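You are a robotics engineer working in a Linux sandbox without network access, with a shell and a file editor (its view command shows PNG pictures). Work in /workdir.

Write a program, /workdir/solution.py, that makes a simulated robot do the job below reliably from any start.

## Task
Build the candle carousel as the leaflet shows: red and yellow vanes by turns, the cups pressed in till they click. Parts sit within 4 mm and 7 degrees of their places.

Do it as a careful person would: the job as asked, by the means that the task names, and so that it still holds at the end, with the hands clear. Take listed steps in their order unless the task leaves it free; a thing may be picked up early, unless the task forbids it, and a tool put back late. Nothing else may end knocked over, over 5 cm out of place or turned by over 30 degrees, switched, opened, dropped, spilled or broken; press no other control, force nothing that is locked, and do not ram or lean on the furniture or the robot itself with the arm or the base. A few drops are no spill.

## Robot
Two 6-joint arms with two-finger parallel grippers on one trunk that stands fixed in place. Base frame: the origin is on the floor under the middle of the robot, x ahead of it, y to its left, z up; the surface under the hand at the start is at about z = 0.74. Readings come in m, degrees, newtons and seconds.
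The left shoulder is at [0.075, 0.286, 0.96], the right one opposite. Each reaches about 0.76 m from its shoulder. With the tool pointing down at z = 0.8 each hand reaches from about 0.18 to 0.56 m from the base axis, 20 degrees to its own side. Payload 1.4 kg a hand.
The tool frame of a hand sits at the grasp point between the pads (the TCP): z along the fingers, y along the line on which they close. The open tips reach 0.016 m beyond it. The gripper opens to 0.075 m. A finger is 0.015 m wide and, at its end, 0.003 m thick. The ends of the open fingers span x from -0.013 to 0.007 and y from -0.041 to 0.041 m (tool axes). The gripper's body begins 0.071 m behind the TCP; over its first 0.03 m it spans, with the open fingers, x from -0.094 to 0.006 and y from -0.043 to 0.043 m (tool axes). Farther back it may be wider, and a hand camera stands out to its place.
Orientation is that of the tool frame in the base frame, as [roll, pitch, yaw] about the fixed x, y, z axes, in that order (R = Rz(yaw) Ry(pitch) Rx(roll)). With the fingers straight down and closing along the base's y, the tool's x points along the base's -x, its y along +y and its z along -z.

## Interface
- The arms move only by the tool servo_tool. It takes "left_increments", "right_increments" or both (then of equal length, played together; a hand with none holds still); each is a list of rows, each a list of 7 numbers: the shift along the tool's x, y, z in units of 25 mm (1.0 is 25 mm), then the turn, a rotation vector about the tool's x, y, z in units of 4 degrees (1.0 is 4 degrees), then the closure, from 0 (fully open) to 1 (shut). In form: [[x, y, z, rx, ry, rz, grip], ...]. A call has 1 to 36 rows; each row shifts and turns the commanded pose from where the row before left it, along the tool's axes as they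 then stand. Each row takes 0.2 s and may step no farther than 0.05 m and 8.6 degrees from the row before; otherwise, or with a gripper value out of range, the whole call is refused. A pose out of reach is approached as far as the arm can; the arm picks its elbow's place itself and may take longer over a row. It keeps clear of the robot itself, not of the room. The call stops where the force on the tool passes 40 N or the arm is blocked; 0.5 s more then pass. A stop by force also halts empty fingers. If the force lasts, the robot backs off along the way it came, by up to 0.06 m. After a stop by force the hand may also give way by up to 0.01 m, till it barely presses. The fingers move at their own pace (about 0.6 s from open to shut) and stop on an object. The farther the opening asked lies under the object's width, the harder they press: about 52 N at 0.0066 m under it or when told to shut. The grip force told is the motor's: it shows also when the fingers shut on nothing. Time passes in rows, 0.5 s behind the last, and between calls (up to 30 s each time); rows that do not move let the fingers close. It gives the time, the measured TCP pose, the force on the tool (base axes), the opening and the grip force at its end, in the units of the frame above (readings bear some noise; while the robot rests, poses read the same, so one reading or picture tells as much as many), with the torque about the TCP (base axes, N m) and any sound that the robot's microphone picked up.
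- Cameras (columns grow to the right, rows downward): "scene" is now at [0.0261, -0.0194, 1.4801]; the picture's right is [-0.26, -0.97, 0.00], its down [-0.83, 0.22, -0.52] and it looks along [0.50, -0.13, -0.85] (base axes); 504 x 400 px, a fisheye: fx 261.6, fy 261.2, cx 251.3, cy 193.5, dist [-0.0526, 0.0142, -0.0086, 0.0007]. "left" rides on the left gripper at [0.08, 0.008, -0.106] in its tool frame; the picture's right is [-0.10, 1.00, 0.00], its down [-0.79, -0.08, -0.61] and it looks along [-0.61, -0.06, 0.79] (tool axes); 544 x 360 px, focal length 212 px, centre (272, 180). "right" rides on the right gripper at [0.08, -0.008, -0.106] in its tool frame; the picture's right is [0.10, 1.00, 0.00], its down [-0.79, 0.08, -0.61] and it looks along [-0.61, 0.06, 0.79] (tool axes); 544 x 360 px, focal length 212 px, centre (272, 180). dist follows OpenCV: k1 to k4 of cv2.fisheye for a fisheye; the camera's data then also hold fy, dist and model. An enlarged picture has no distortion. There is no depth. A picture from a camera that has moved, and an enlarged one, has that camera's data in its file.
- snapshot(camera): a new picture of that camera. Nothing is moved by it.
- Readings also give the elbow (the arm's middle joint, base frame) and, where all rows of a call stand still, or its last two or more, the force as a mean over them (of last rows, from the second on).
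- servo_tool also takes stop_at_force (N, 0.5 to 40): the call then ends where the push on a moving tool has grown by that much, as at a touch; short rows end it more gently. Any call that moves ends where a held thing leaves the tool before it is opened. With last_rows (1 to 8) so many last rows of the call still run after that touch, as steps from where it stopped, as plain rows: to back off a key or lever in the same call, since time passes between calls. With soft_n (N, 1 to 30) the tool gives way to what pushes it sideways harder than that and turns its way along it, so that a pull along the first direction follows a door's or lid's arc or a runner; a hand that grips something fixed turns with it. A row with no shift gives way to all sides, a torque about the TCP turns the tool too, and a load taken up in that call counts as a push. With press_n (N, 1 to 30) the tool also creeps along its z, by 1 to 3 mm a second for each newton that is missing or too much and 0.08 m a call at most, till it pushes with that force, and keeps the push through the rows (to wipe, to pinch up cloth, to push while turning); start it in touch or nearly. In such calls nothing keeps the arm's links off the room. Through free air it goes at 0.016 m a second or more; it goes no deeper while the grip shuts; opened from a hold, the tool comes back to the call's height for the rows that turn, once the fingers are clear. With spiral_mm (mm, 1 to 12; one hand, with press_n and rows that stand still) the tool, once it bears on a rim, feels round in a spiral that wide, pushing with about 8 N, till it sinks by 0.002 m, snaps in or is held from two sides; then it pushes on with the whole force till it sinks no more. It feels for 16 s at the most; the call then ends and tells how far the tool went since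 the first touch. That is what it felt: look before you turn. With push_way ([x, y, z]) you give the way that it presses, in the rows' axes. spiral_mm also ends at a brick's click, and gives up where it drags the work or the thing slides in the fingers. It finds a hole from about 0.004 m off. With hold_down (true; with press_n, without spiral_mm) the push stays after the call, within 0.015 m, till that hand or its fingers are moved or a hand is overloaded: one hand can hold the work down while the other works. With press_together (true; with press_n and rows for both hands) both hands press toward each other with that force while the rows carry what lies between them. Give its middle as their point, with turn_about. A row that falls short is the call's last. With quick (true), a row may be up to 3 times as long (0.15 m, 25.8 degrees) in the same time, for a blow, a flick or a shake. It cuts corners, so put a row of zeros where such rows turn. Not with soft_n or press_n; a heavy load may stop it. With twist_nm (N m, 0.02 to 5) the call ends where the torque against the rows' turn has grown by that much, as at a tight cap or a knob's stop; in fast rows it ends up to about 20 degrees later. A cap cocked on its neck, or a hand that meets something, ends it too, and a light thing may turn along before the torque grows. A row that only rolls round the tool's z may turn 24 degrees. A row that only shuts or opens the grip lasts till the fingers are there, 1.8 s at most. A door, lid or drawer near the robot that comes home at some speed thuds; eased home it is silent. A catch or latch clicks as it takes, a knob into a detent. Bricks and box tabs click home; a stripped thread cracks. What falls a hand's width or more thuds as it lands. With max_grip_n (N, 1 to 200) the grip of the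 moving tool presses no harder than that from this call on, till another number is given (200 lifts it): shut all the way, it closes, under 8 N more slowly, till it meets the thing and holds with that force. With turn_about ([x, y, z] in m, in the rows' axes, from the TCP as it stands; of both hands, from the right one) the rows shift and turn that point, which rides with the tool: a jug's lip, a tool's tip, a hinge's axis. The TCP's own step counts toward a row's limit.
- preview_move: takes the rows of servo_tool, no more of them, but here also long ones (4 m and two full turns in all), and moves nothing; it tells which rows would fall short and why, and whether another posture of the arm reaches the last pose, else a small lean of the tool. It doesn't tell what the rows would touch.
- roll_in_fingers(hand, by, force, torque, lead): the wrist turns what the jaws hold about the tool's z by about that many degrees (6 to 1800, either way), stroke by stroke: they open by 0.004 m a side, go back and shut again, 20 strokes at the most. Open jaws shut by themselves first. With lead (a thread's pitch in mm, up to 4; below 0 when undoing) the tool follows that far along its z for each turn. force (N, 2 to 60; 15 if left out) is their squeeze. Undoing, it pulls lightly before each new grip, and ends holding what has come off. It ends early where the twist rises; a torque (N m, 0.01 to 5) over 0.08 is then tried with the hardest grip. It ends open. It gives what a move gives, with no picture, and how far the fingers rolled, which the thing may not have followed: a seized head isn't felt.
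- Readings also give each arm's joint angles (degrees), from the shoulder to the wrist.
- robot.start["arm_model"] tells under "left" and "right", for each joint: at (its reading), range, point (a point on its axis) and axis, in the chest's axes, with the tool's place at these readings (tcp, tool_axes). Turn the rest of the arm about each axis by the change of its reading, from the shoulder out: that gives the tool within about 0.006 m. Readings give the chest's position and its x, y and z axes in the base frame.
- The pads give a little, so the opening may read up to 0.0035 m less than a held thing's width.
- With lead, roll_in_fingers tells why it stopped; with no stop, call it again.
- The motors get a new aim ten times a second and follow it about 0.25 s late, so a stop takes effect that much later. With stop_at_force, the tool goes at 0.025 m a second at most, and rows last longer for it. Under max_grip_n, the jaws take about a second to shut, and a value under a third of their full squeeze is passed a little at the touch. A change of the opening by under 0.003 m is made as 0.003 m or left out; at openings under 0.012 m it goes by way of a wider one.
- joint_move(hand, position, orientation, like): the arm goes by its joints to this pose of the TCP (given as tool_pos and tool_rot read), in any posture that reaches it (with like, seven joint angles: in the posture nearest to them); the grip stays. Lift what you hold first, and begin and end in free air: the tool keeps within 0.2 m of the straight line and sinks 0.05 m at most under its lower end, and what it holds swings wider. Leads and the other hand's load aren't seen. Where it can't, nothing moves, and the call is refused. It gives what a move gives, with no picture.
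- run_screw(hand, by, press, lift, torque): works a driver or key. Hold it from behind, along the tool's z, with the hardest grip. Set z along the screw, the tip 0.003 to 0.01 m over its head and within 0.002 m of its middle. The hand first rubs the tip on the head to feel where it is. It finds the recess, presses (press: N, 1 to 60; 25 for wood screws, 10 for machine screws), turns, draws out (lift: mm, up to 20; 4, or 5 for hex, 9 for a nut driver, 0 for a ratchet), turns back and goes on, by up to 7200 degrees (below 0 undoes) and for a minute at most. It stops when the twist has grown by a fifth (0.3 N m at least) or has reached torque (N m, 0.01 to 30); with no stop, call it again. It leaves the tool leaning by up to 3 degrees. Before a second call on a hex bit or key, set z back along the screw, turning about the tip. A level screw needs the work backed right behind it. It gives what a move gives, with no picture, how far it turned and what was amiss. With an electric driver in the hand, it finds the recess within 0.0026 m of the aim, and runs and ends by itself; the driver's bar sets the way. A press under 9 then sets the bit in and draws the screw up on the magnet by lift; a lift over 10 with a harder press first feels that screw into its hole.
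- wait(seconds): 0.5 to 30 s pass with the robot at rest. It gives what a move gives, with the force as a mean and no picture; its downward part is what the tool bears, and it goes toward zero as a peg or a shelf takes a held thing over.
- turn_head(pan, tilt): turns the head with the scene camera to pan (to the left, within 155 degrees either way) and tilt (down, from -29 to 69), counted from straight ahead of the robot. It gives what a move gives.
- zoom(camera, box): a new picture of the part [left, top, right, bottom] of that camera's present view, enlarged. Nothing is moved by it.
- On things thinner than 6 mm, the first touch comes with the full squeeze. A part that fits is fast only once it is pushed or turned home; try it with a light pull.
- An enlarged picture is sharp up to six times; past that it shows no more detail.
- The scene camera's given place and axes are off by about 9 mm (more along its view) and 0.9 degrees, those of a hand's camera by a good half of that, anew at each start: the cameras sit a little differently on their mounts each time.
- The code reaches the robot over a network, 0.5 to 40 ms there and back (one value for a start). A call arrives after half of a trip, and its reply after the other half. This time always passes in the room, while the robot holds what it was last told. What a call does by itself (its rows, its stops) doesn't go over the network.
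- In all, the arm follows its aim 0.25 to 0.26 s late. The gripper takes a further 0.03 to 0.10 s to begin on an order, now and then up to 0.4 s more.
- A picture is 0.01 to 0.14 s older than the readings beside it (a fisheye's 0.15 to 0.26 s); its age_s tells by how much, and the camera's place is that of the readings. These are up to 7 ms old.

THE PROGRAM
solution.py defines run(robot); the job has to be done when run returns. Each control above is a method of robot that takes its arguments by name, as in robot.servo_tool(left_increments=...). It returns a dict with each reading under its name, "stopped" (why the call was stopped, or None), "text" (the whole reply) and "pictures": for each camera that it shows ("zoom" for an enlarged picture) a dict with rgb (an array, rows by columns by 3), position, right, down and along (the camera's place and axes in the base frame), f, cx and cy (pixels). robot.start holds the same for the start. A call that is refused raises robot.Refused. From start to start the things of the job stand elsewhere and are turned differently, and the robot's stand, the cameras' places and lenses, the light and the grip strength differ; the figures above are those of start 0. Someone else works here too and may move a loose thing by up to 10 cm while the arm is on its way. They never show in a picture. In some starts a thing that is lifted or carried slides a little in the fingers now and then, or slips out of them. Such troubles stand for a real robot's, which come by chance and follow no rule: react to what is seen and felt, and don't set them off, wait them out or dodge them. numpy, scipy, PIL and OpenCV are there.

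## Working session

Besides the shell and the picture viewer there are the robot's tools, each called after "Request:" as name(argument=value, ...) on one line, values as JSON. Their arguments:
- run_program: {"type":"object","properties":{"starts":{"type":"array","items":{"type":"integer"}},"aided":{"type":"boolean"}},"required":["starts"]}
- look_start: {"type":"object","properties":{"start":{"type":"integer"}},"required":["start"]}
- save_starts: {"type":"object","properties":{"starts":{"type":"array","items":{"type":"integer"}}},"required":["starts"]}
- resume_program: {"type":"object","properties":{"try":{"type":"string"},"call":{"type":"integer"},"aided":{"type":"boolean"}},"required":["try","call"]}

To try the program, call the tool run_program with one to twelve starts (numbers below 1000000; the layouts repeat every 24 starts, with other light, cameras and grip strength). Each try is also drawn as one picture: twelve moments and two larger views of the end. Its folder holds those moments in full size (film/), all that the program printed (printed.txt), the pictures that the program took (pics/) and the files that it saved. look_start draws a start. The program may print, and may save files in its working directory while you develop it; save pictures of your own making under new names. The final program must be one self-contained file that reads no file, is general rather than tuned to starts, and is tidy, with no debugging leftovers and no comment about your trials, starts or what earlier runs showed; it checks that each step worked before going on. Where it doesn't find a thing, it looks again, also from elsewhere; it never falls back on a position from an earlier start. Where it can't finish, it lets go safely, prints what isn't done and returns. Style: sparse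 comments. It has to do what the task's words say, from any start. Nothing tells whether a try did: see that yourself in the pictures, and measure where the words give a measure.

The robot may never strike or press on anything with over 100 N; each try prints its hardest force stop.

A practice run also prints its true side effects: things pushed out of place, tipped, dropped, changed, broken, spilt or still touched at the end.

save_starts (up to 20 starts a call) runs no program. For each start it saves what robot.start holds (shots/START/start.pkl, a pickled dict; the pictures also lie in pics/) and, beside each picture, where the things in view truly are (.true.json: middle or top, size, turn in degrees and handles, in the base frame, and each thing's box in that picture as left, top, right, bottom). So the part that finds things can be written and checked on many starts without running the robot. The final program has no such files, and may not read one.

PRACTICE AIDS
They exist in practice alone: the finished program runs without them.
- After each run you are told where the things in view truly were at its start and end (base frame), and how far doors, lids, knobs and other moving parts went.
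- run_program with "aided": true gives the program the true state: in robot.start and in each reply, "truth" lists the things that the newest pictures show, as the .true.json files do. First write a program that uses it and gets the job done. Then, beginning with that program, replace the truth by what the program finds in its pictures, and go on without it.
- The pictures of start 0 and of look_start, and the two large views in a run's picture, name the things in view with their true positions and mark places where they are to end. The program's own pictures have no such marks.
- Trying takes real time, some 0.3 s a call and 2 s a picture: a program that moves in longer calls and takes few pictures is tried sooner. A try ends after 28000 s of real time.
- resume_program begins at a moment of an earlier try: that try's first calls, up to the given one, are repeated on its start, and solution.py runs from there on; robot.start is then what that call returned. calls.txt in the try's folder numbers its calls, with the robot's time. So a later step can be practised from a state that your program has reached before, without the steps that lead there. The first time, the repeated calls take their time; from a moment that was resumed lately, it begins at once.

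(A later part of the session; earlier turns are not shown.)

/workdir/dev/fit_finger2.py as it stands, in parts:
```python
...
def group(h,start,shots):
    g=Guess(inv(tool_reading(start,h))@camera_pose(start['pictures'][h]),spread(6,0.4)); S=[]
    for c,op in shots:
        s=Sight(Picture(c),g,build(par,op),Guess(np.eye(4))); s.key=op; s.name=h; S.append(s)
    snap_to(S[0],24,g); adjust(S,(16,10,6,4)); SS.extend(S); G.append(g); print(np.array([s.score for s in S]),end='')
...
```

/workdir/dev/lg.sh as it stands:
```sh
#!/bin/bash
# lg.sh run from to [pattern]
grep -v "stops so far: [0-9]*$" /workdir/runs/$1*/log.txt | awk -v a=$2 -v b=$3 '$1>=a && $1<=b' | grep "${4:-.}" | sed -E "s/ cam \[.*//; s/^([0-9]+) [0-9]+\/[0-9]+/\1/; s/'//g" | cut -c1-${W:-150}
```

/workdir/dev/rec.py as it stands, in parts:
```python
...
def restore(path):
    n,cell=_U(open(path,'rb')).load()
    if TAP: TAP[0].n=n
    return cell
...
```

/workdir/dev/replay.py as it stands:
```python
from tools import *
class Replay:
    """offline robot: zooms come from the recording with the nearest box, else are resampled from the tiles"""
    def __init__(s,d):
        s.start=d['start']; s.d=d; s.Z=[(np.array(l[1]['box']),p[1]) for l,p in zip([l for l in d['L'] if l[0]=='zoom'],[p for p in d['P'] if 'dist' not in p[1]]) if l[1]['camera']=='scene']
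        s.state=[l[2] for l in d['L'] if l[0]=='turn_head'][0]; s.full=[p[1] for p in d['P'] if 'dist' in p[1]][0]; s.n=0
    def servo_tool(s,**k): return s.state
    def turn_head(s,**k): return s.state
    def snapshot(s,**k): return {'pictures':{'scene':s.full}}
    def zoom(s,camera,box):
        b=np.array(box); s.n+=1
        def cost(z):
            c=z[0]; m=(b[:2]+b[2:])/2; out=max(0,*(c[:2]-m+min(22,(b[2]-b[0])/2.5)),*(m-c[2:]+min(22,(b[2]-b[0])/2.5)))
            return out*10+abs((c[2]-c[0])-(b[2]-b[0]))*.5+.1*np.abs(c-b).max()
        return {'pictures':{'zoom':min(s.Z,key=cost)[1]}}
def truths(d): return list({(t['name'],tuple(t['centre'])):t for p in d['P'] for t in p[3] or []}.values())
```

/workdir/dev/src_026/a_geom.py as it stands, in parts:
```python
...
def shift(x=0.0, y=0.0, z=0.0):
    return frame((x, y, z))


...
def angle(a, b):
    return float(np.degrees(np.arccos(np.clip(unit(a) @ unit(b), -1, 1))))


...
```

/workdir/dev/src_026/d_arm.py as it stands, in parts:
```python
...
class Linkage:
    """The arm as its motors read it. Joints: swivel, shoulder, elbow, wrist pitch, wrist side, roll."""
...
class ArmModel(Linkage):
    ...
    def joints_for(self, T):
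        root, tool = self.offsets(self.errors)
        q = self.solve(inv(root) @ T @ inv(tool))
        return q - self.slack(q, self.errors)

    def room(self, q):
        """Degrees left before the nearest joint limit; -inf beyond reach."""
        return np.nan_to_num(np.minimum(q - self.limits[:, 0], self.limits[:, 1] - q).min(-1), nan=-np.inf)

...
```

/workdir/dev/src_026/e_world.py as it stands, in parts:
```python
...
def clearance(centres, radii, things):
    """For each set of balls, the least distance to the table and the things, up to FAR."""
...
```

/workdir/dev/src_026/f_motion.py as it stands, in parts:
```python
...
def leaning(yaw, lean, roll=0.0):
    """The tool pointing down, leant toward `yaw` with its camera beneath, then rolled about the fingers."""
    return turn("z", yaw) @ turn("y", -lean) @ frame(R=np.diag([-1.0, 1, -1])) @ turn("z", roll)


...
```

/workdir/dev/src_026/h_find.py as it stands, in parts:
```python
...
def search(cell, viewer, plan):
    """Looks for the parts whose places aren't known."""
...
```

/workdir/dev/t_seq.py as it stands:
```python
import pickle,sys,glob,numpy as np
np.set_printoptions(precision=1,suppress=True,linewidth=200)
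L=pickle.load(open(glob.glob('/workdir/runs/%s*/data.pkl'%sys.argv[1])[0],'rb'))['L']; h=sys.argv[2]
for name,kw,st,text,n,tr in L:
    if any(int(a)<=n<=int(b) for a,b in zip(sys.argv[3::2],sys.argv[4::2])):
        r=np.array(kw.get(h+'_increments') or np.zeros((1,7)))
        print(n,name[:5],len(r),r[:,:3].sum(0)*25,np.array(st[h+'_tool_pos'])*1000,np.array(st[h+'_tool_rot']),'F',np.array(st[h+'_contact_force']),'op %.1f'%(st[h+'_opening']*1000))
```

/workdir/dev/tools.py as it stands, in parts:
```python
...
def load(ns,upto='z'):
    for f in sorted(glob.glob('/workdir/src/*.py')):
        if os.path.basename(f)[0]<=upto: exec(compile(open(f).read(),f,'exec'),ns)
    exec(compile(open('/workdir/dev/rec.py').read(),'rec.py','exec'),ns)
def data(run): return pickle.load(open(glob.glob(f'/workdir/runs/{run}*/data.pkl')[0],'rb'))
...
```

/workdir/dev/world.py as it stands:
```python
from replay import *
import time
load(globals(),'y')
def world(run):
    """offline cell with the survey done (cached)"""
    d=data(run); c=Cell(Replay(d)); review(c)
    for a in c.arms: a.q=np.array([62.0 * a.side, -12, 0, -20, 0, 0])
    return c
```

```bash
cd /workdir/dev; grep -n "ROUTE\|TROUBLE\|CRANK\|SLEW\|TEXT\|moved\|gone" ../runs/026_start18/log.txt | tail -32 | cut -c1-220
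```

```text
170:401 604/840 ROUTE cup 0.59 held right 0.00 [2.4 -6.1 34.3]  right 0.59 0 lean 29.85 29.89
184:426 645/917 TEXT servo_tool heard: snap
189:438 664/941 ROUTE candle 0.57 loose left 0.27 [-0.8 -1.0 63.5]  left 0.29 0 lean 42.64 40.00
195:450 684/966 ROUTE candle 0.26 held left 0.00 [-2.9 -3.5 59.2]  left 0.26 0 lean 42.62 46.12
215:489 735/1042 ROUTE candle 0.58 loose left 0.27 [-0.6 -1.1 63.5]  left 0.31 0 lean 42.24 40.00
221:503 760/1074 ROUTE candle 0.27 held left 0.00 [-2.3 -3.9 61.6]  left 0.27 0 lean 43.12 48.01
239:537 804/1134 ROUTE candle 0.75 loose left 0.33 [-1.3 1.1 63.0]  left 0.42 0 lean 60.13 60.00
245:552 830/1163 ROUTE candle 0.41 held left 0.00 [-0.2 -0.0 62.8]  left 0.41 0 lean 59.13 60.39
263:595 903/1260 ROUTE hub 2.36 loose right 1.62 [-2.9 -3.4 18.8]  right 0.73 0 lean 29.86 30.20
265:597 910/1266 TROUBLE the hub isn't where it was
269:604 919/1279 ROUTE hub 2.35 loose right 1.62 [-3.4 -2.9 18.8]  right 0.73 0 lean 29.90 30.17
275:616 937/1297 ROUTE hub 0.35 held right 0.00 [-4.1 -3.4 16.5]  right 0.35 0 lean 29.97 30.20
293:651 985/1368 ROUTE red vane 1.21 loose right 0.92 [53.1 -2.2 28.5]  right 0.28 0 lean 64.13 63.83
299:668 1016/1404 ROUTE red vane 0.23 held right 0.00 [54.3 -1.0 27.4]  right 0.23 0 lean 62.33 64.61
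318:701 1058/1463 ROUTE red vane 2.34 loose left 0.82 [-1.5 0.0 33.5] meet right 0.36 0 lean 43.20 70.04
324:715 1079/1491 ROUTE red vane 1.52 held left 0.00 [-0.5 -0.2 31.1] meet right 0.36 0 lean 44.48 70.04
330:732 1111/1540 ROUTE red vane 0.30 held right 0.00 [56.1 -2.0 28.1]  right 0.30 0 lean 67.44 69.53
348:767 1155/1622 ROUTE red vane 3.28 loose left 1.03 [2.1 0.0 34.8] meet right 1.04 160 lean 9.25 71.01
349:767 1155/1622 CRANK 160 80 11 right 0.85 [0.39 -0.08 0.97] 43.77
357:785 1203/1708 ROUTE red vane 2.83 loose left 1.19 [2.5 0.0 36.5] meet right 0.50 0 lean 28.87 70.66
363:800 1226/1754 ROUTE red vane 1.66 held left 0.00 [6.4 -0.3 33.5] meet right 0.50 0 lean 29.34 70.66
369:817 1257/1859 ROUTE red vane 0.42 held right 0.00 [55.5 -2.0 27.6]  right 0.42 0 lean 65.04 69.05
387:846 1298/2035 ROUTE yellow vane 2.96 loose left 1.06 [2.1 0.0 34.8] meet right 0.67 0 lean 9.28 75.29
393:859 1323/2114 ROUTE yellow vane 1.89 held left 0.00 [3.0 -0.1 31.4] meet right 0.65 0 lean 7.93 70.96
399:877 1358/2343 ROUTE yellow vane 0.69 held right 0.00 [56.5 -6.9 30.5]  right 0.69 40 lean 57.76 66.70
400:877 1358/2343 CRANK 40 40 15 left 0.81 [0.38 -0.01 0.97] 55.41
401:878 1362/2372 TEXT servo_tool heard: thud | stopped in row 12 (right hand): the force on the tool passed its limit at 40 N (the readings are from after the stop); the commanded pose is now the measured one
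402:878 1362/2372 TROUBLE the right arm was stopped on its way (stopped in row 12 (right hand): the force on the tool passed its limit at 40 N (the readings are from after the stop); the commanded pose is now the measure
403:879 1363/2375 TEXT servo_tool heard: thud, thud
407:886 1366/2402 TROUBLE again the base isn't in view
411:891 1366/2420 TROUBLE again the base isn't in view
415:896 1366/2432 TROUBLE again the base isn't in view
```

View /workdir/runs/026_start18/film.png

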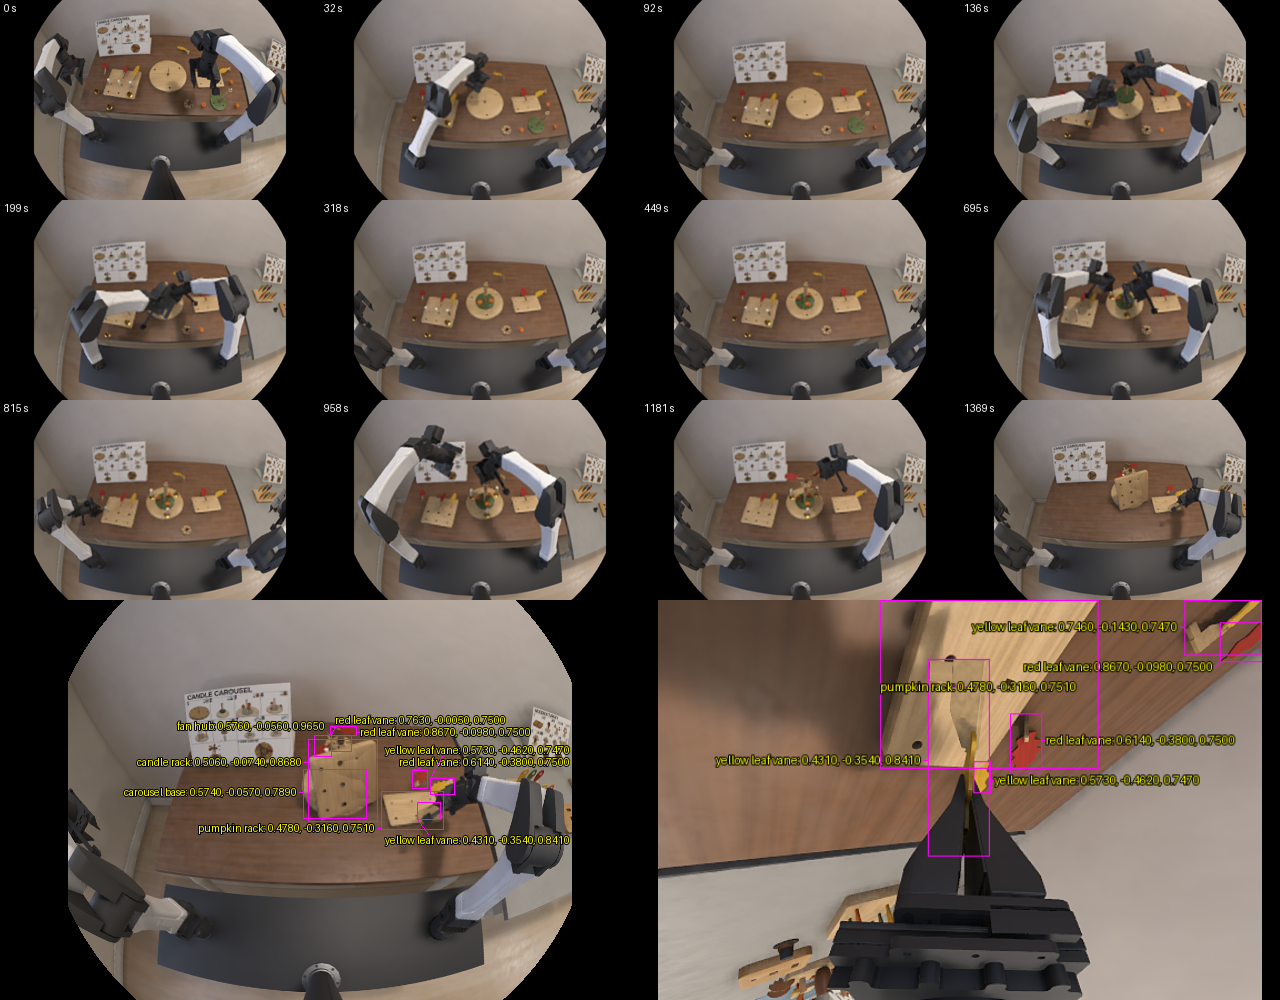

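```bash
cd /workdir/dev; W=200 ./lg.sh 026_start18 840 880; python3 t_seq.py 026_start18 right 860 880;  python3 t_seq.py 026_start18 left 846 880; ls ../runs/026_start18/film
```

```text
845 carousel [0.71 0.72 0.64 0.66 0.73 0.74 0.80 0.59 0.71 0.12 0.69 0.70 0.78 0.86 0.76] [0.48 -0.04] [66.5, -38.2, 69.5]
846 CHECKPOINT 846 
846 ROUTE yellow vane 2.96 loose left 1.06 [2.1 0.0 34.8] meet right 0.67 0 lean 9.28 75.29
848 closer yellow vane 0.80 [0.5 2.5 1.7 0.5 -0.2 -0.7]
853 at grasp [-0.58 -0.59 0.94 -0.29 -0.13 0.16]
854 closed yellow vane 4.30 4.80 26.40
858 load 0.55 [-0.1 -0.5 -3.5 1.4 -0.6 1.7] 4.30
859 CHECKPOINT 859 
859 ROUTE yellow vane 1.89 held left 0.00 [3.0 -0.1 31.4] meet right 0.65 0 lean 7.93 70.96
863 observe [yellow vane] [0.40 0.44] 0 [-1.2 2.7 -0.7 0.1 -1.3 -0.5]
869 at grasp [0.21 0.08 0.81 0.11 -0.11 -0.05]
870 closed yellow vane 2.00 1.50 26.10
876 load 0.52 [11.4 -0.8 -5.8 1.8 17.1 0.4] 2.00
877 CHECKPOINT 877 
877 ROUTE yellow vane 0.69 held right 0.00 [56.5 -6.9 30.5]  right 0.69 40 lean 57.76 66.70
877 CRANK 40 40 15 left 0.81 [0.38 -0.01 0.97] 55.41
878 TEXT servo_tool heard: thud | stopped in row 12 (right hand): the force on the tool passed its limit at 40 N (the readings are from after the stop); the commanded pose is now the measured one
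878 TROUBLE the right arm was stopped on its way (stopped in row 12 (right hand): the force on the tool passed its limit at 40 N (the readings are from after the stop); the commanded pose is now the m
879 TEXT servo_tool heard: thud, thud
880 load 0.67 [23.0 0.0 -15.8 0.1 21.6 0.3] 2.00
860 servo 1 [0. 0. 0.] [ 191.  -548.8 1101.1] [-179.7   32.5  117.5] F [-0.9  0.   0.7] op 17.9
861 servo 16 [101.2 471.4 178.2] [ 453.5 -139.9 1099. ] [125.4  28.4 156.3] F [ 1.8 -0.7  1.8] op 17.9
862 zoom 1 [0. 0. 0.] [ 453.5 -139.9 1099. ] [125.4  28.4 156.3] F [ 1.8 -0.7  1.8] op 17.9
863 zoom 1 [0. 0. 0.] [ 453.5 -139.9 1099. ] [125.4  28.4 156.3] F [ 1.8 -0.7  1.8] op 17.9
864 servo 5 [3.5 8.  8. ] [ 456.5 -127.5 1096.1] [124.7  30.2 155.8] F [1.9 0.2 1.6] op 17.9
865 servo 4 [ 2.  -7.2  5.1] [ 457.2 -127.7 1090. ] [124.7  30.2 155.7] F [ 0.3 -0.4  0.6] op 17.9
866 servo 3 [-2.4  4.  -2.8] [ 456.6 -127.7 1091.5] [124.8  30.  155.8] F [-1.5 -0.5 -1.3] op 17.9
867 servo 5 [ 0.5 -2.2 18.6] [ 465.6 -118.3 1080.2] [125.1  29.7 156. ] F [-1.7  0.3 -1.9] op 17.9
868 servo 4 [-1.4  1.  12.9] [ 474.3 -109.  1075. ] [125.2  29.5 156.1] F [-1.2 -0.1 -1.2] op 17.9
869 servo 5 [ 3.9 -4.2 14.2] [ 481.7 -102.6 1069.5] [124.5  30.  155.6] F [-0.9  0.3  0.3] op 17.9
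870 servo 1 [0. 0. 0.] [ 483.8 -103.1 1067.1] [124.9  30.6 155.7] F [ 0.8 -0.9  1.4] op 2.0
871 servo 1 [0. 0. 0.] [ 483.4 -101.7 1066.8] [124.9  30.5 155.8] F [0.6 0.  0.7] op 2.0
872 servo 1 [0. 0. 0.] [ 470.8  -86.4 1064. ] [124.   27.8 158.6] F [-0.7  4.8  0.2] op 2.0
873 servo 1 [0. 0. 0.] [ 466.5  -80.4 1065.5] [123.2  27.1 159.5] F [-0.6  7.3 -0.3] op 2.0
874 servo 1 [0. 0. 0.] [ 465.2  -78.5 1065.4] [123.1  26.9 159.8] F [ 0.3  7.6 -0.1] op 2.0
875 servo 1 [0. 0. 0.] [ 463.9  -76.3 1065.8] [122.7  26.9 160.2] F [-0.3  8.6  0.4] op 2.0
876 zoom 1 [0. 0. 0.] [ 463.9  -76.3 1065.8] [122.7  26.9 160.2] F [-0.3  8.6  0.4] op 2.0
877 wait 1 [0. 0. 0.] [ 463.5  -75.6 1065.9] [122.6  26.9 160.4] F [-0.3  9.4 -0.5] op 2.0
878 servo 12 [  34.4 -285.1    7.9] [ 467.8 -168.4 1055. ] [104.9  30.2 131.9] F [-0.4  0.2  0.6] op 2.2
879 servo 1 [0. 0. 0.] [ 470.1 -173.6 1044.9] [108.1  30.9 131.1] F [-1.3  0.8 -0.1] op 2.0
880 zoom 1 [0. 0. 0.] [ 470.1 -173.6 1044.9] [108.1  30.9 131.1] F [-1.3  0.8 -0.1] op 2.0
846 wait 1 [0. 0. 0.] [ 185.8  550.7 1105.2] [ 179.8   31.9 -118. ] F [ 1.1 -1.1  1.3] op 75.0
847 servo 16 [  51.9 -525.5  272.6] [437.  171.3 835.1] [176.6  12.4 170.6] F [ 1.5 -0.4  0.1] op 21.1
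848 zoom 1 [0. 0. 0.] [437.  171.3 835.1] [176.6  12.4 170.6] F [ 1.5 -0.4  0.1] op 21.1
849 servo 4 [-1.1  8.  11.9] [440.5 177.7 822.8] [176.3  12.2 169.7] F [-0.4 -1.1  0.2] op 21.1
850 servo 4 [-5.5  4.7 -4.5] [443.8 181.4 825.3] [176.   12.3 169.3] F [-1.1  0.9  0.2] op 21.1
851 servo 5 [ 4.5 -0.  18.8] [446.4 181.9 810.1] [176.   12.2 169.3] F [ 1.5 -0.8 -0.1] op 21.1
852 servo 4 [ 0.9 -0.2 13.6] [448.2 183.1 795.7] [175.9  12.1 169.3] F [-1.3  0.4  0.9] op 21.1
853 servo 4 [ 0.6 -0.8 13.3] [451.3 183.6 783.5] [176.2  12.7 169.5] F [-0.5  0.   0.5] op 21.1
854 servo 1 [0. 0. 0.] [450.1 183.1 781.5] [176.6  12.7 169.6] F [-0.4  0.7  1. ] op 4.3
855 servo 5 [ -7.9  -0.7 -16.7] [449.2 182.2 783.8] [176.7  12.5 169.5] F [ 0.9  0.1 -2.8] op 4.3
856 servo 5 [ -3.    1.8 -16. ] [446.  182.4 793.7] [177.   11.7 169.6] F [ 0.7  0.5 -5.5] op 4.3
857 servo 6 [ -1.9   1.4 -10. ] [444.6 183.5 802.7] [177.1  11.3 169.2] F [-0.9  0.5 -6.2] op 4.3
858 zoom 1 [0. 0. 0.] [444.6 183.5 802.7] [177.1  11.3 169.2] F [-0.9  0.5 -6.2] op 4.3
859 wait 1 [0. 0. 0.] [444.8 183.3 803. ] [177.1  11.3 169.2] F [ 0.   0.5 -5.2] op 4.3
860 servo 20 [-343.7 -113.7  -52.6] [ 476.8  -74.2 1042.3] [135.2  56.6  82. ] F [-2.4  9.2  1.1] op 4.5
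861 servo 1 [0. 0. 0.] [ 476.7  -74.3 1041.7] [135.3  56.6  82.1] F [-2.2  8.8 -0.3] op 4.5
862 zoom 1 [0. 0. 0.] [ 476.7  -74.3 1041.7] [135.3  56.6  82.1] F [-2.2  8.8 -0.3] op 4.5
863 zoom 1 [0. 0. 0.] [ 476.7  -74.3 1041.7] [135.3  56.6  82.1] F [-2.2  8.8 -0.3] op 4.5
864 servo 1 [0. 0. 0.] [ 475.8  -75.4 1040.3] [135.7  56.7  82.2] F [-2.3  9.  -0.7] op 4.5
865 servo 1 [0. 0. 0.] [ 475.4  -76.  1040.1] [136.1  56.9  82.3] F [-1.8  8.4  0.2] op 4.5
866 servo 1 [0. 0. 0.] [ 475.2  -76.2 1040. ] [136.2  56.9  82.4] F [-1.2  9.3 -0.8] op 4.6
867 servo 1 [0. 0. 0.] [ 474.9  -76.9 1039.9] [136.4  57.   82.4] F [-1.9  7.9 -1.1] op 4.6
868 servo 1 [0. 0. 0.] [ 474.8  -77.  1039.8] [136.4  57.1  82.4] F [-1.5  8.  -0.8] op 4.6
869 servo 1 [0. 0. 0.] [ 474.7  -77.3 1038.3] [136.9  57.2  82.9] F [-1.9  6.6 -0.4] op 4.8
870 servo 1 [0. 0. 0.] [ 475.1  -77.2 1038.3] [136.9  57.2  83.1] F [-0.8  8.4  0.3] op 4.8
871 servo 1 [0. 0. 0.] [ 472.9  -83.6 1042.1] [134.6  57.5  79.2] F [-2.   7.9 -0.7] op 20.9
872 servo 6 [ 25.1  22.5 -40.1] [ 461.3  -60.6 1041.7] [138.4  55.3  84. ] F [-3.   2.2  1.5] op 20.9
873 servo 6 [ -3.    2.3 -18.1] [ 452.8  -49.6 1052.9] [137.2  55.7  82.7] F [ 1.6 -0.8 -0.2] op 20.7
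874 servo 5 [ -9.8   1.9 -15.8] [ 444.7  -46.9 1081.2] [130.4  58.6  75.4] F [ 0.4 -2.   0.2] op 20.7
875 servo 21 [ 336.4  659.9 -285.2] [ 189.   553.1 1102.6] [-179.7   33.  -118.3] F [-0.1 -1.5 -0.8] op 20.7
876 zoom 1 [0. 0. 0.] [ 189.   553.1 1102.6] [-179.7   33.  -118.3] F [-0.1 -1.5 -0.8] op 20.7
877 wait 1 [0. 0. 0.] [ 188.   553.3 1103. ] [-179.7   33.1 -118. ] F [-0.5 -0.6 -0.8] op 20.7
878 servo 1 [0. 0. 0.] [ 188.7  553.2 1103.2] [-179.7   33.1 -118.1] F [ 0.9  0.1 -0.1] op 20.7
879 servo 1 [0. 0. 0.] [ 188.4  553.3 1103.2] [-179.7   33.1 -118. ] F [-0.1 -0.9  0.8] op 29.7
880 zoom 1 [0. 0. 0.] [ 188.4  553.3 1103.2] [-179.7   33.1 -118. ] F [-0.1 -0.9  0.8] op 29.7
00_0s.png
01_32s.png
02_92s.png
03_136s.png
04_199s.png
05_318s.png
06_449s.png
07_695s.png
08_815s.png
09_958s.png
10_1181s.png
11_1369s.png
```

```bash
cd /workdir/dev; grep -n "ROUTE\|TROUBLE\|CRANK\|SLEW\|TEXT\|moved\|gone\|changed" ../runs/026_start14/log.txt | cut -d: -f2- | sed -E 's/^([0-9]+) [0-9]+\/[0-9]+/\1/' | tail -62 | cut -c1-150
```

```text
437 ROUTE candle 0.56 loose left 0.25 [-0.8 0.6 63.7]  left 0.31 0 lean 30.39 30.00
450 ROUTE candle 0.23 held left 0.00 [0.6 -1.0 62.3]  left 0.23 0 lean 32.41 33.48
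482 ROUTE candle 0.54 loose left 0.26 [-0.8 -1.0 63.5]  left 0.28 0 lean 42.31 40.00
494 ROUTE candle 0.25 held left 0.00 [-2.8 -3.3 59.7]  left 0.25 0 lean 43.26 46.66
527 ROUTE candle 0.60 loose left 0.27 [-0.6 -1.1 63.5]  left 0.33 0 lean 42.21 40.00
539 ROUTE candle 0.30 held left 0.00 [-0.9 -1.7 61.4]  left 0.30 0 lean 42.61 46.90
580 ROUTE hub 2.41 loose right 1.70 [0.0 5.8 17.9]  right 0.71 0 lean 39.86 40.16
596 ROUTE hub 0.33 held right 0.00 [0.2 4.5 18.2]  right 0.33 0 lean 40.30 40.01
629 ROUTE red vane 2.18 loose left 1.03 [8.5 0.0 33.5]  left 1.15 0 lean 44.13 30.02
641 ROUTE red vane 0.82 held left 0.00 [9.9 -0.4 34.3]  left 0.82 0 lean 42.90 30.03
672 ROUTE red vane 2.84 loose right 1.30 [-0.4 -0.0 34.1] meet left 0.40 0 lean 48.05 66.77
687 ROUTE red vane 1.49 held right 0.00 [1.1 0.3 33.5] meet left 0.33 0 lean 44.94 63.53
701 TROUBLE the left hand was stopped (it met something)
721 gone candle 0.15
721 gone candle 0.10
721 gone candle 0.04
721 changed yellow vane
728 ROUTE red vane 1.48 held right 0.00 [2.6 0.5 31.8] meet left 0.38 0 lean 30.86 60.46
732 TROUBLE the red vane isn't where it should be in the fingers
742 board moved 0.77 [-1.6 8.2 0.0 0.0 -0.0 2.3]
742 board moved 0.03 [-11.4 -210.2 0.1 -0.4 0.2 66.5]
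743 changed red vane
743 changed yellow vane
743 changed candle
743 changed candle
747 ROUTE red vane 2.16 held right 0.00 [19.0 -0.6 23.1] meet left 0.97 0 lean 32.70 89.63
751 TROUBLE the red vane isn't where it should be in the fingers
762 ROUTE red vane 2.19 held right 0.00 [22.6 0.8 23.8] meet left 0.98 0 lean 31.50 89.62
772 TEXT servo_tool heard: thud
777 TROUBLE the red vane isn't in the fingers
787 TROUBLE there is no way to bring the candle to its place
793 TROUBLE there is no way to bring the candle to its place
798 TROUBLE there is no way to bring the candle to its place
803 TROUBLE there is no way to bring the candle to its place
808 ROUTE red vane 2.50 loose left 1.27 [8.5 0.0 33.5]  left 1.23 0 lean 28.84 30.98
820 ROUTE red vane 0.94 held left 0.00 [12.4 -0.3 32.6]  left 0.94 0 lean 29.01 29.99
852 ROUTE red vane 3.57 loose left 2.33 [15.1 0.0 35.4]  left 1.24 0 lean 55.43 40.20
860 TROUBLE the left hand was stopped (it met something)
866 ROUTE red vane 4.00 loose left 2.75 [15.1 0.0 35.4]  left 1.24 0 lean 54.85 40.22
874 TROUBLE the left hand was stopped (it met something)
880 ROUTE red vane 4.44 loose right 2.40 [12.8 12.3 22.5] meet left 0.80 0 lean 37.38 90.26
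894 ROUTE red vane 2.27 held right 0.00 [10.9 13.2 22.2] meet left 0.87 60 lean 36.36 61.55
894 CRANK 60 60 16 left 0.96 [0.44 0.05 0.97] 26.57
913 gone pumpkin 0.21
913 changed yellow vane
915 ROUTE red vane 1.67 held right 0.00 [10.9 13.2 22.2] meet left 0.30 0 lean 29.14 64.30
933 ROUTE red vane 0.25 held left 0.00 [56.6 -1.5 28.2]  left 0.25 0 lean 63.29 65.42
965 changed pumpkin
967 TROUBLE there is no way to bring the pumpkin to its place
972 TROUBLE there is no way to bring the pumpkin to its place
977 TROUBLE there is no way to bring the pumpkin to its place
982 TROUBLE there is no way to bring the pumpkin to its place
987 ROUTE yellow vane 2.53 loose left 1.28 [8.5 0.0 33.5]  left 1.25 0 lean 28.87 30.11
999 ROUTE yellow vane 0.87 held left 0.00 [12.4 -0.3 34.4]  left 0.87 0 lean 28.05 30.19
1033 ROUTE yellow vane 2.55 loose right 0.88 [-4.4 -0.0 31.1] meet left 0.43 0 lean 52.41 67.30
1048 ROUTE yellow vane 1.68 held right 0.00 [-2.2 0.3 33.5] meet left 0.43 0 lean 51.36 67.30
1064 ROUTE yellow vane 0.36 held left 0.00 [57.1 -0.6 28.7]  left 0.36 0 lean 33.53 69.01
1102 changed yellow vane
1104 TROUBLE there is no way to bring the yellow vane to its place
1109 TROUBLE there is no way to bring the yellow vane to its place
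1114 TROUBLE there is no way to bring the yellow vane to its place
1119 TROUBLE there is no way to bring the yellow vane to its place
```

View /workdir/runs/026_start14/film.png

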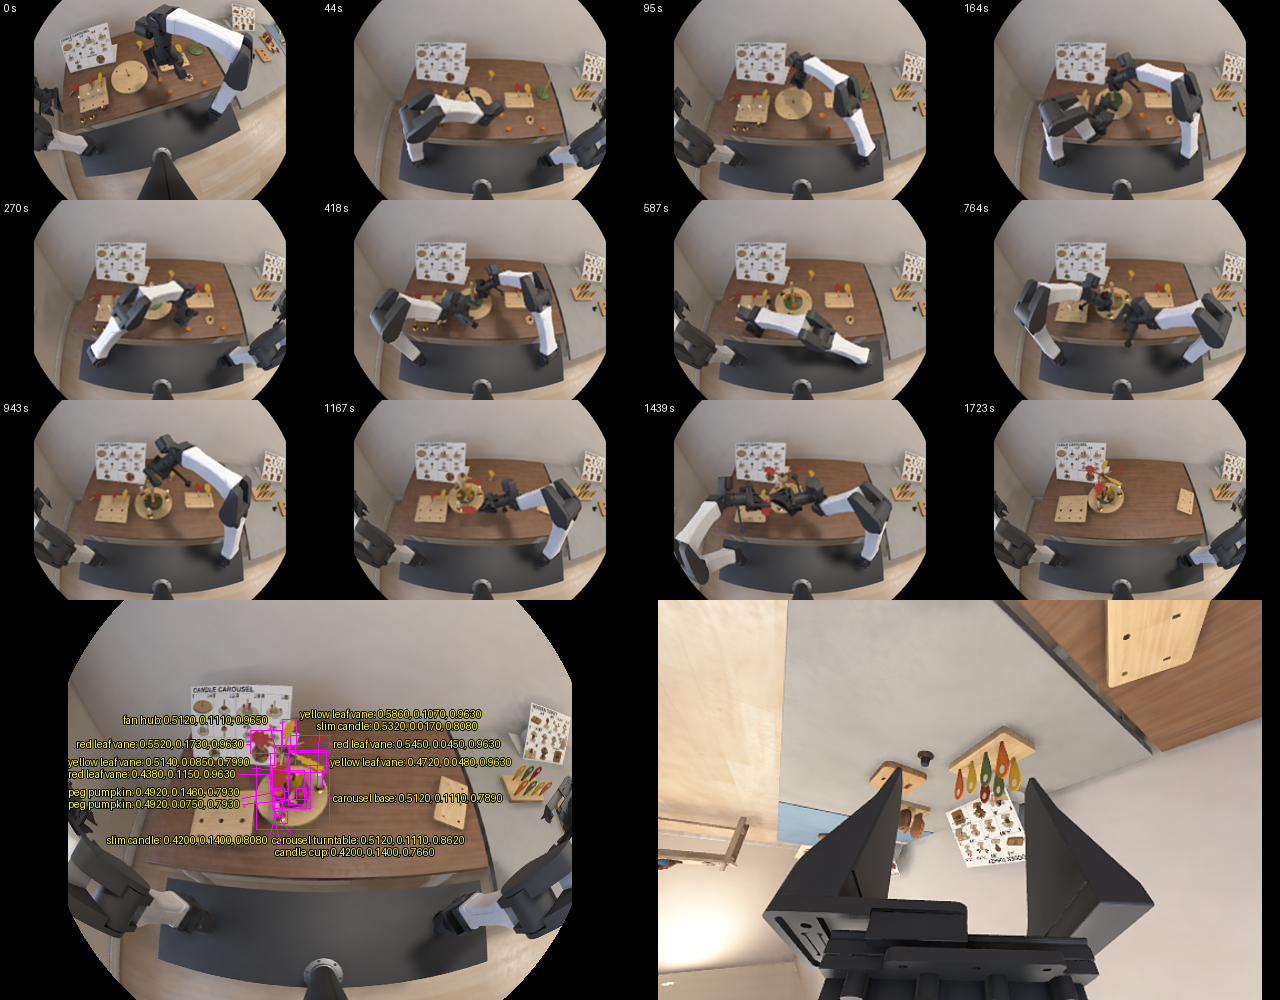

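```bash
cd /workdir/dev; cat > t_lift.py <<'EOF'
import pickle,sys,glob,numpy as np,re
np.set_printoptions(precision=1,suppress=True,linewidth=200)
for d in sorted(sum([glob.glob('/workdir/runs/%s*'%a) for a in sys.argv[1:]],[])):
    try: L={l[4]:l for l in pickle.load(open(d+'/data.pkl','rb'))['L']}
    except Exception: continue
    route=None
    for line in open(d+'/log.txt'):
        w=line.split()
        if 'ROUTE' in line: route=line
        if len(w)>2 and w[2]=='closed' and route and ' loose ' in route:
            h='left' if re.search('loose left',route) else 'right'; n=int(w[0]); F=[];Z=[]
            for k in range(n,n+6):
                if k in L and L[k][0]!='zoom': F.append(L[k][2][h+'_contact_force']); Z.append(L[k][2][h+'_tool_pos'][2])
                else: break
            F=np.array(F); 
            if np.abs(F[:,2]).max()>2.6 or 'v' in sys.argv: print(d[-11:],n,' '.join(w[3:5]),h,re.search(r'\[.*?\]',route).group(),'Fz',F[:,2],'last',F[-1],'dz',(np.array(Z)-Z[0])*1000,route.split('lean')[1].split()[0])
            route=None
EOF
python3 t_lift.py 023 026
```

```text
023_start11 77 turntable 18.20 right [-1.3 0.8 121.3] Fz [ 0.4 -2.5 -1.5 -2.7] last [ 0.8 -0.2 -2.7] dz [ 0.   7.7 17.6 28.2] 50.09
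/023_start7 1911 red vane right [53.6 -2.4 28.6] Fz [ 1.5 -0.8 -3.8 -0.7] last [ 0.3  0.2 -0.7] dz [ 0.   1.4  6.  29. ] 61.57
/023_start8 295 cup 22.60 left [-2.9 -3.4 35.8] Fz [ 2.8 -0.5 -0.7 -1. ] last [-0.1 -0.4 -1. ] dz [ 0.  10.1 20.2 30.2] 30.07
/023_start8 340 cup 23.00 left [0.0 6.9 33.8] Fz [ 2.8 -0.7 -1.9 -0.8] last [ 0.7  0.3 -0.8] dz [ 0.   6.4 16.7 28.9] 7.03
026_start12 623 red vane right [53.1 -2.2 28.5] Fz [ 0.3 -1.2 -5.1 -1.6] last [ 0.7  0.2 -1.6] dz [ 0.   1.6  6.2 31. ] 64.27
026_start12 875 yellow vane right [71.6 -2.4 28.6] Fz [ 3.1 -0.9 -1.2  0.6] last [0.5 0.2 0.6] dz [ 0.   1.3 16.3 25.5] 60.71
026_start13 78 turntable 18.40 right [-0.8 1.3 121.3] Fz [ 2.5 -3.2 -2.2 -2.7] last [ 0.8  0.9 -2.7] dz [ 0.   6.9 17.9 29.6] 50.19
026_start14 682 red vane right [-0.4 -0.0 34.1] Fz [-0.3 -4.3 -3.7 -3.9] last [ 1.4  0.3 -3.9] dz [ 0.   1.6  3.4 11.9] 48.05
026_start17 78 turntable 18.20 right [-1.5 -0.3 121.3] Fz [ 1.7 -1.5 -1.7 -2.7] last [ 1.4  0.1 -2.7] dz [ 0.   5.8 18.7 29. ] 50.00
026_start17 637 candle 15.10 left [-1.2 0.4 63.5] Fz [ 0.1 -1.1 -3.  -0.7] last [ 0.   0.1 -0.7] dz [ 0.   7.5 19.3 29.6] 40.79
026_start17 731 hub 20.50 left [-0.5 3.0 36.5] Fz [ 3.  -0.5 -0.3 -0.1] last [ 1.7 -1.4 -0.1] dz [ 0.   2.8 22.6 29.7] 20.08
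026_start18 86 turntable 18.30 right [-0.5 1.4 121.3] Fz [-0.3 -2.6 -2.9 -2.9] last [-0.4  1.2 -2.9] dz [ 0.   7.5 17.6 27.6] 49.98
026_start18 854 yellow vane left [2.1 0.0 34.8] Fz [ 1.  -2.8 -5.5 -6.2] last [-0.9  0.5 -6.2] dz [ 0.   2.3 12.2 21.2] 9.28
026_start19 80 turntable 18.20 right [-1.5 -0.0 121.3] Fz [ 0.  -2.5 -2.8 -1.8] last [ 0.8  0.6 -1.8] dz [ 0.   7.2 17.2 27.2] 49.25
026_start19 700 red vane right [53.1 -2.2 28.5] Fz [ 5.5 -0.4 -2.4 -4.2] last [ 0.8 -1.1 -4.2] dz [0.  1.1 1.3 2.6] 64.12
026_start19 1330 yellow vane right [52.9 -8.5 32.2] Fz [ 1.9 -2.7 -1.2 -0.1] last [ 1.4  1.2 -0.1] dz [ 0.   2.2 12.7 29.9] 61.77
```

```bash
cd /workdir/dev; cat > t_reach.py <<'EOF'
from world import *
import world as W
c=restore(sorted(glob.glob('/workdir/runs/026_start12/ck*.pkl'))[5]); a=c.arms[1]; c.things=[]
print(a.model.limits.round(0).tolist(), [l.round(3).tolist() for l in a.model.links], a.model.tool[:3,3].round(3).tolist(), a.model.errors.round(1))
m=Linkage(pickle.load(open('/workdir/runs/026_start12/data.pkl','rb'))['start']['arm_model']['right'],np.eye(4)); print(m.limits.round(0).tolist())
sh,up,fo,dr=(v[2]+1j*v[0] for v in a.model.links); print('straight elbow',-np.degrees(np.angle(fo/up)))
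for lim in (-68,-74,-78):
  a.model.limits[2,0]=lim
  for z in (.75,.767):
    print('elbow limit',lim,'z',z)
    for roll in (0,30,60,90,120,150,180):
        o=[]
        for lean in range(40,86,5):
            xs=np.arange(.66,.86,.002); T=np.array([shift(x,-.28,z)@leaning(0,lean,roll)@shift(z=-.012) for x in xs]); q=a.model.joints_for(T); ok=a.model.room(q)>2
            if ok.any(): ok[ok]=a.clearance(q[ok],0.01,mate=False)>0
            o.append('%4d'%(xs[ok].max()*1000) if ok.any() else '   -')
        print('  roll %3d'%roll,' '.join(o))
EOF
OMP_NUM_THREADS=1 python3 t_reach.py
```

```text
[[-100.0, 80.0], [-88.0, 118.0], [-68.0, 85.0], [-178.0, -2.0], [-88.0, 88.0], [-118.0, 118.0]] [[0.02, 0.0, 0.0], [0.0, -0.0, 0.264], [0.245, -0.0, 0.06], [0.0, -0.0, -0.074]] [-0.044, 0.0, -0.166] [ 0.2  0.1  0.2  0.1 -0.0  4.5 13.8  5.9  1.6 -0.4 -0.2  0.1 -1.6 -0.1 -0.2 -0.2 -0.1 -0.1  0.1  0.0  0.3]
[[-148.0, 173.0], [-88.0, 118.0], [-88.0, 85.0], [-178.0, -2.0], [-88.0, 88.0], [-118.0, 118.0]]
straight elbow -76.23031176697752
elbow limit -68 z 0.75
  roll   0  736  754  772    -    -    -    -    -    -    -
  roll  30  740  758  776  790    -    -    -    -    -    -
  roll  60  752  768  784  798    -    -    -    -    -    -
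  roll  90  768  782  796  808  816  824    -    -    -    -
  roll 120    -    -    -    -    -    -    -    -    -    -
  roll 150    -    -    -    -    -    -    -    -    -    -
  roll 180    -    -    -    -    -    -    -    -    -    -
elbow limit -68 z 0.767
  roll   0  736  754  772  788    -    -    -    -    -    -
  roll  30  740  758  776  792  804    -    -    -    -    -
  roll  60  752  768  784  800  812  820  828    -    -    -
  roll  90  768  784  798  810  820  826  832  832    -    -
  roll 120    -    -    -    -    -    -    -    -    -    -
  roll 150    -    -    -    -    -    -    -    -    -    -
  roll 180    -    -    -    -    -    -    -    -    -    -
elbow limit -74 z 0.75
  roll   0  738  756  774    -    -    -    -    -    -    -
  roll  30  742  760  778  792    -    -    -    -    -    -
  roll  60  754  770  786  800    -    -    -    -    -    -
  roll  90  768  784  798  810  818  826    -    -    -    -
  roll 120    -    -    -    -    -    -    -    -    -    -
  roll 150    -    -    -    -    -    -    -    -    -    -
  roll 180    -    -    -    -    -    -    -    -    -    -
elbow limit -74 z 0.767
  roll   0  736  756  774  790    -    -    -    -    -    -
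  roll  30  742  760  778  794  806    -    -    -    -    -
  roll  60  754  770  786  800  812  822  830    -    -    -
  roll  90  770  786  800  812  822  828  832  834    -    -
  roll 120    -    -    -    -    -    -    -    -    -    -
  roll 150    -    -    -    -    -    -    -    -    -    -
  roll 180    -    -    -    -    -    -    -    -    -    -
elbow limit -78 z 0.75
  roll   0  738  756  774    -    -    -    -    -    -    -
  roll  30  742  760  778  792    -    -    -    -    -    -
  roll  60  754  770  786  800    -    -    -    -    -    -
  roll  90  770  784  798  810  818  826    -    -    -    -
  roll 120    -    -    -    -    -    -    -    -    -    -
  roll 150    -    -    -    -    -    -    -    -    -    -
  roll 180    -    -    -    -    -    -    -    -    -    -
elbow limit -78 z 0.767
  roll   0  738  756  774  790    -    -    -    -    -    -
  roll  30  742  760  778  794  808    -    -    -    -    -
  roll  60  754  772  788  802  814  822  830    -    -    -
  roll  90  770  786  800  812  822  828  834  836    -    -
  roll 120    -    -    -    -    -    -    -    -    -    -
  roll 150    -    -    -    -    -    -    -    -    -    -
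  roll 180    -    -    -    -    -    -    -    -    -    -
```

```bash
cd /workdir/dev; grep -n "ROUTE\|TROUBLE\|CRANK\|SLEW\|TEXT\|moved\|gone\|changed" ../runs/026_start19/log.txt | cut -d: -f2- | sed -E 's/^([0-9]+) [0-9]+\/[0-9]+/\1/' | tail -58 | cut -c1-150
```

```text
705 ROUTE red vane 0.27 held right 0.00 [61.9 8.7 22.4]  right 0.27 0 lean 62.22 63.86
706 TEXT servo_tool stopped in row 13 (right hand): the arm was blocked; the commanded pose is now the measured one
706 TROUBLE the right arm was stopped on its way (stopped in row 13 (right hand): the arm was blocked; the commanded pose is now the measured one)
714 gone pumpkin 0.05
714 changed yellow vane
717 ROUTE red vane 0.22 held right 0.00 [63.5 9.7 21.9]  right 0.22 0 lean 29.33 60.82
754 ROUTE pumpkin 4.40 loose left 0.78 [0.0 7.8 22.5] stop left 0.85 0 lean 48.27 48.00
772 ROUTE pumpkin 3.40 held left 0.00 [-0.2 7.7 25.8] stop left 0.64 0 lean 45.57 47.29
788 ROUTE pumpkin 2.26 loose right 0.69 [-0.0 7.8 31.5]  right 1.57 160 lean 10.76 59.85
788 CRANK 160 80 20 right 1.21 [0.55 -0.09 0.96] 58.87
806 ROUTE pumpkin 2.03 loose right 0.73 [-0.0 6.9 32.8]  right 1.30 -60 lean 20.76 49.95
806 CRANK -60 -60 -12 right 1.11 [0.56 0.07 0.97] 49.09
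827 ROUTE pumpkin 2.14 loose right 0.69 [-0.0 7.8 31.5]  right 1.45 -100 lean 10.76 59.97
827 CRANK -100 -80 -14 right 1.32 [0.62 0.01 0.97] 49.09
847 ROUTE pumpkin 2.29 loose right 0.94 [-1.4 7.7 31.5]  right 1.35 -40 lean 14.03 59.87
847 CRANK -40 -40 -17 right 0.67 [0.56 -0.11 0.97] 55.54
866 ROUTE pumpkin 2.08 loose right 0.69 [-0.0 7.8 31.5]  right 1.39 -80 lean 10.76 59.92
866 CRANK -80 -80 -14 right 0.69 [0.49 -0.10 0.97] 31.76
884 ROUTE pumpkin 1.98 loose right 0.73 [-0.0 6.9 32.8]  right 1.25 -60 lean 20.76 49.90
884 CRANK -60 -60 -10 left 0.78 [0.44 0.03 0.97] 34.29
902 ROUTE pumpkin 1.98 loose right 0.73 [-0.0 6.9 32.8]  right 1.25 -60 lean 20.76 49.90
902 CRANK -60 -60 -10 left 1.16 [0.52 0.09 0.97] 49.96
921 ROUTE pumpkin 1.98 loose right 0.73 [-0.0 6.9 32.8]  right 1.26 -60 lean 20.76 49.94
921 CRANK -60 -60 -12 right 1.12 [0.60 0.05 0.96] 49.09
944 ROUTE pumpkin 1.59 loose right 0.69 [-0.0 7.8 31.5]  right 0.89 0 lean 10.76 60.00
960 ROUTE pumpkin 0.71 held right 0.00 [-0.2 7.7 33.5]  right 0.71 0 lean 17.15 60.09
1007 ROUTE red vane 2.47 loose left 0.79 [-1.5 -0.0 33.5] meet right 0.46 0 lean 42.13 69.57
1023 ROUTE red vane 1.68 held left 0.00 [-1.1 0.0 32.6] meet right 0.46 0 lean 44.02 69.57
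1041 ROUTE red vane 0.40 held right 0.00 [55.2 -3.2 28.8]  right 0.40 0 lean 60.87 69.07
1079 ROUTE red vane 3.21 loose left 1.16 [2.5 0.0 36.5] meet right 0.87 -120 lean 28.75 59.57
1079 CRANK -120 -80 -12 right 0.78 [0.46 -0.07 0.97] 35.17
1095 changed yellow vane
1097 ROUTE red vane 3.10 loose left 1.16 [2.5 0.0 36.5] meet right 0.71 -40 lean 28.75 59.91
1097 CRANK -40 -40 -14 right 0.62 [0.52 -0.11 0.97] 48.74
1112 gone pumpkin 0.06
1112 changed yellow vane
1122 ROUTE pumpkin 1.93 loose right 0.63 [0.0 -7.8 31.5]  right 1.30 0 lean 59.93 59.95
1125 TROUBLE the pumpkin isn't where it was
1135 TROUBLE there is no way to bring the pumpkin to its place
1141 ROUTE red vane 2.62 loose left 1.16 [2.5 0.0 36.5] meet right 0.28 0 lean 28.75 59.94
1155 ROUTE red vane 1.48 held left 0.00 [6.3 -0.4 34.5] meet right 0.28 0 lean 29.33 59.94
1175 ROUTE red vane 0.22 held right 0.00 [56.9 -4.6 29.6]  right 0.22 0 lean 48.69 61.51
1212 ROUTE yellow vane 2.84 loose left 1.13 [0.2 -0.0 34.3] meet right 0.44 0 lean 18.87 75.53
1226 ROUTE yellow vane 1.72 held left 0.00 [3.9 -0.2 32.3] meet right 0.53 0 lean 18.04 75.53
1245 ROUTE yellow vane 0.36 held right 0.00 [74.1 -2.2 28.5]  right 0.36 0 lean 49.22 74.82
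1273 TROUBLE the yellow vane doesn't sit right
1281 changed pumpkin
1282 ROUTE yellow vane 1.41 loose right 0.39 [56.5 -2.0 28.4]  right 1.02 -40 lean 71.55 67.29
1282 CRANK -40 -40 -13 right 0.72 [0.45 -0.07 0.97] 49.09
1301 changed yellow vane
1302 ROUTE yellow vane 3.67 loose right 0.91 [52.9 -8.5 32.2] meet left 1.36 20 lean 61.65 90.32
1302 CRANK 20 20 23 left 0.49 [0.48 0.08 0.97] 52.59
1319 changed yellow vane
1321 ROUTE yellow vane 3.28 loose right 0.90 [52.9 -8.5 32.2] meet left 0.99 0 lean 61.77 89.80
1335 TROUBLE there is no way to bring the yellow vane to its place
1342 TROUBLE there is no way to bring the yellow vane to its place
1348 TROUBLE there is no way to bring the yellow vane to its place
1354 TROUBLE there is no way to bring the yellow vane to its place
```

```bash
cd /workdir/dev; W=170 ./lg.sh 026_start19 685 790 | grep -v CHECKP | head -48; python3 t_seq.py 026_start19 right 700 707
```

```text
688 carousel [0.80 0.63 0.65 0.67 0.67 0.66 0.00 0.62 0.66 0.72 0.62 0.87] [0.53 -0.01] [-0.8, 43.6, -37.6]
689 ROUTE red vane 1.18 loose right 0.85 [53.1 -2.2 28.5]  right 0.33 0 lean 64.12 63.88
691 closer red vane 0.64 [-1.4 -1.6 -5.0 1.7 0.9 1.7]
699 at grasp [0.8 -1.8 -3.0 -0.7 -1.0 -0.2]
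700 closed red vane 1.60 1.50 50.30
704 load 0.50 [1.2 -2.2 -13.9 0.4 -1.5 -2.1] 1.90
705 ROUTE red vane 0.27 held right 0.00 [61.9 8.7 22.4]  right 0.27 0 lean 62.22 63.86
706 TEXT servo_tool stopped in row 13 (right hand): the arm was blocked; the commanded pose is now the measured one
706 TROUBLE the right arm was stopped on its way (stopped in row 13 (right hand): the arm was blocked; the commanded pose is now the measured one)
708 load 0.60 [7.6 0.4 28.8 0.2 -28.9 0.4] 1.90
713 flat 0.34 [564.6 -150.3 742.2]
714 carousel [0.61 0.60 0.64 0.57 0.73 0.64 0.00 0.55 0.67 0.68 0.05 0.87] [0.53 -0.01] [-0.9, 107.1, -40.6]
714 gone pumpkin 0.05
714 changed yellow vane
714 seated? pumpkin 0.02 32
714 seated? yellow vane 0.06 178
714 seated? yellow vane 0.01 169
714 seated? yellow vane 0.08 185
714 seated? yellow vane 0.09 189
714 seated? yellow vane 0.11 180
714 seated? yellow vane 0.08 190
717 ROUTE red vane 0.22 held right 0.00 [63.5 9.7 21.9]  right 0.22 0 lean 29.33 60.82
719 over True 1.51 27.74 0.22
723 observe [hub, red vane] [0.83 0.67 0.82 0.71] 1 [-1.6 -7.2 0.6 -0.3 -0.1 0.0] [-1.3 -0.0 1.8 1.9 1.6 2.7]
723 misfit 6.53 28.74 4.03
727 over True 0.28 19.43 0.59
729 observe [hub, red vane] [0.82 0.69 0.81 0.72] 0 [0.27 -0.25 0.65 0.04 -0.05 -0.02] [0.07 0.06 -0.05 0.02 -0.11 -0.05]
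729 misfit 0.54 18.73 0.55
733 over True 0.51 17.02 0.56
734 enter 0.62 14.11 0.49 F [0.30 -0.10 0.10]
735 enter 0.74 12.70 0.51 F [-0.10 -0.80 -0.10]
736 enter 1.24 12.01 0.77 F [0.60 -0.30 0.70]
737 rubbed 2.88 3.80 1.48 F [-1.00 -0.20 -0.80]
738 down 0.17 4.07 0.47 F [0.2 -1.1 -0.1]
739 bear 3 2.69 -1.20 1.28 F [0.60 0.60 0.80]
741 observe [hub, red vane] [0.77 0.68 0.80 0.76] 0 [-1.0 -1.8 -0.4 0.8 0.9 -3.0] [-0.8 -0.6 1.0 0.3 -0.5 0.8]
741 misfit 0.69 0.64 4.09
747 observe [hub, red vane] [0.79 0.65 0.79 0.72] 0 [2.9 2.3 1.3 0.6 0.5 -0.2] [2.6 2.4 1.8 -0.4 1.3 0.3]
747 final 0.31 1.45 2.51 [0.74 0.67] None
752 flat 0.35 [563.6 -149.9 743.6]
753 carousel [0.61 0.59 0.64 0.73 0.72 0.67 0.00 0.67 0.71 0.69 0.82 0.74] [0.53 -0.01] [-0.9, 106.6, -43.7]
754 ROUTE pumpkin 4.40 loose left 0.78 [0.0 7.8 22.5] stop left 0.85 0 lean 48.27 48.00
756 closer pumpkin 0.63 [-1.3 5.2 -0.8 -0.2 3.0 -0.5]
766 at grasp [-2.2 0.0 -1.5 -0.1 0.2 0.5]
767 closed pumpkin 31.40 32.60 22.90
771 load 0.45 [2.9 -0.0 -1.4 -1.3 -0.7 -0.1] 31.40
772 ROUTE pumpkin 3.40 held left 0.00 [-0.2 7.7 25.8] stop left 0.64 0 lean 45.57 47.29
774 load 0.63 [-0.60 -0.02 0.43 0.26 0.47 -0.29] 31.40
700 servo 1 [0. 0. 0.] [ 619.1 -298.4  780.5] [114.2   9.1 152.8] F [-4.5  2.4  5.5] op 1.6
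701 servo 5 [-2.4 15.9 -5.5] [ 619.3 -298.4  781.6] [114.8   9.6 152.8] F [ 3.5 -0.5 -0.4] op 1.9
702 servo 6 [-0.9  9.3 -3.6] [ 614.9 -297.6  781.8] [116.2   9.3 152.9] F [ 2.5 -1.5 -2.4] op 1.9
703 servo 7 [-6.3 11.4 -7.9] [ 612.7 -298.3  783.1] [116.6   8.6 153. ] F [ 0.8 -1.1 -4.2] op 1.9
704 zoom 1 [0. 0. 0.] [ 612.7 -298.3  783.1] [116.6   8.6 153. ] F [ 0.8 -1.1 -4.2] op 1.9
705 wait 1 [0. 0. 0.] [ 612.7 -298.3  783. ] [116.6   8.6 153. ] F [ 0.5 -0.4 -3.4] op 1.9
706 servo 13 [121.8 276.    7.1] [ 600.  -119.1  940. ] [127.3  21.9 109.3] F [-2.9 -1.7 -2.6] op 2.2
707 servo 1 [ 3.8 -8.4  1.7] [ 600.  -118.5  939.3] [127.2  21.4 108.9] F [ 0.9 -2.2 -0.5] op 1.9
```

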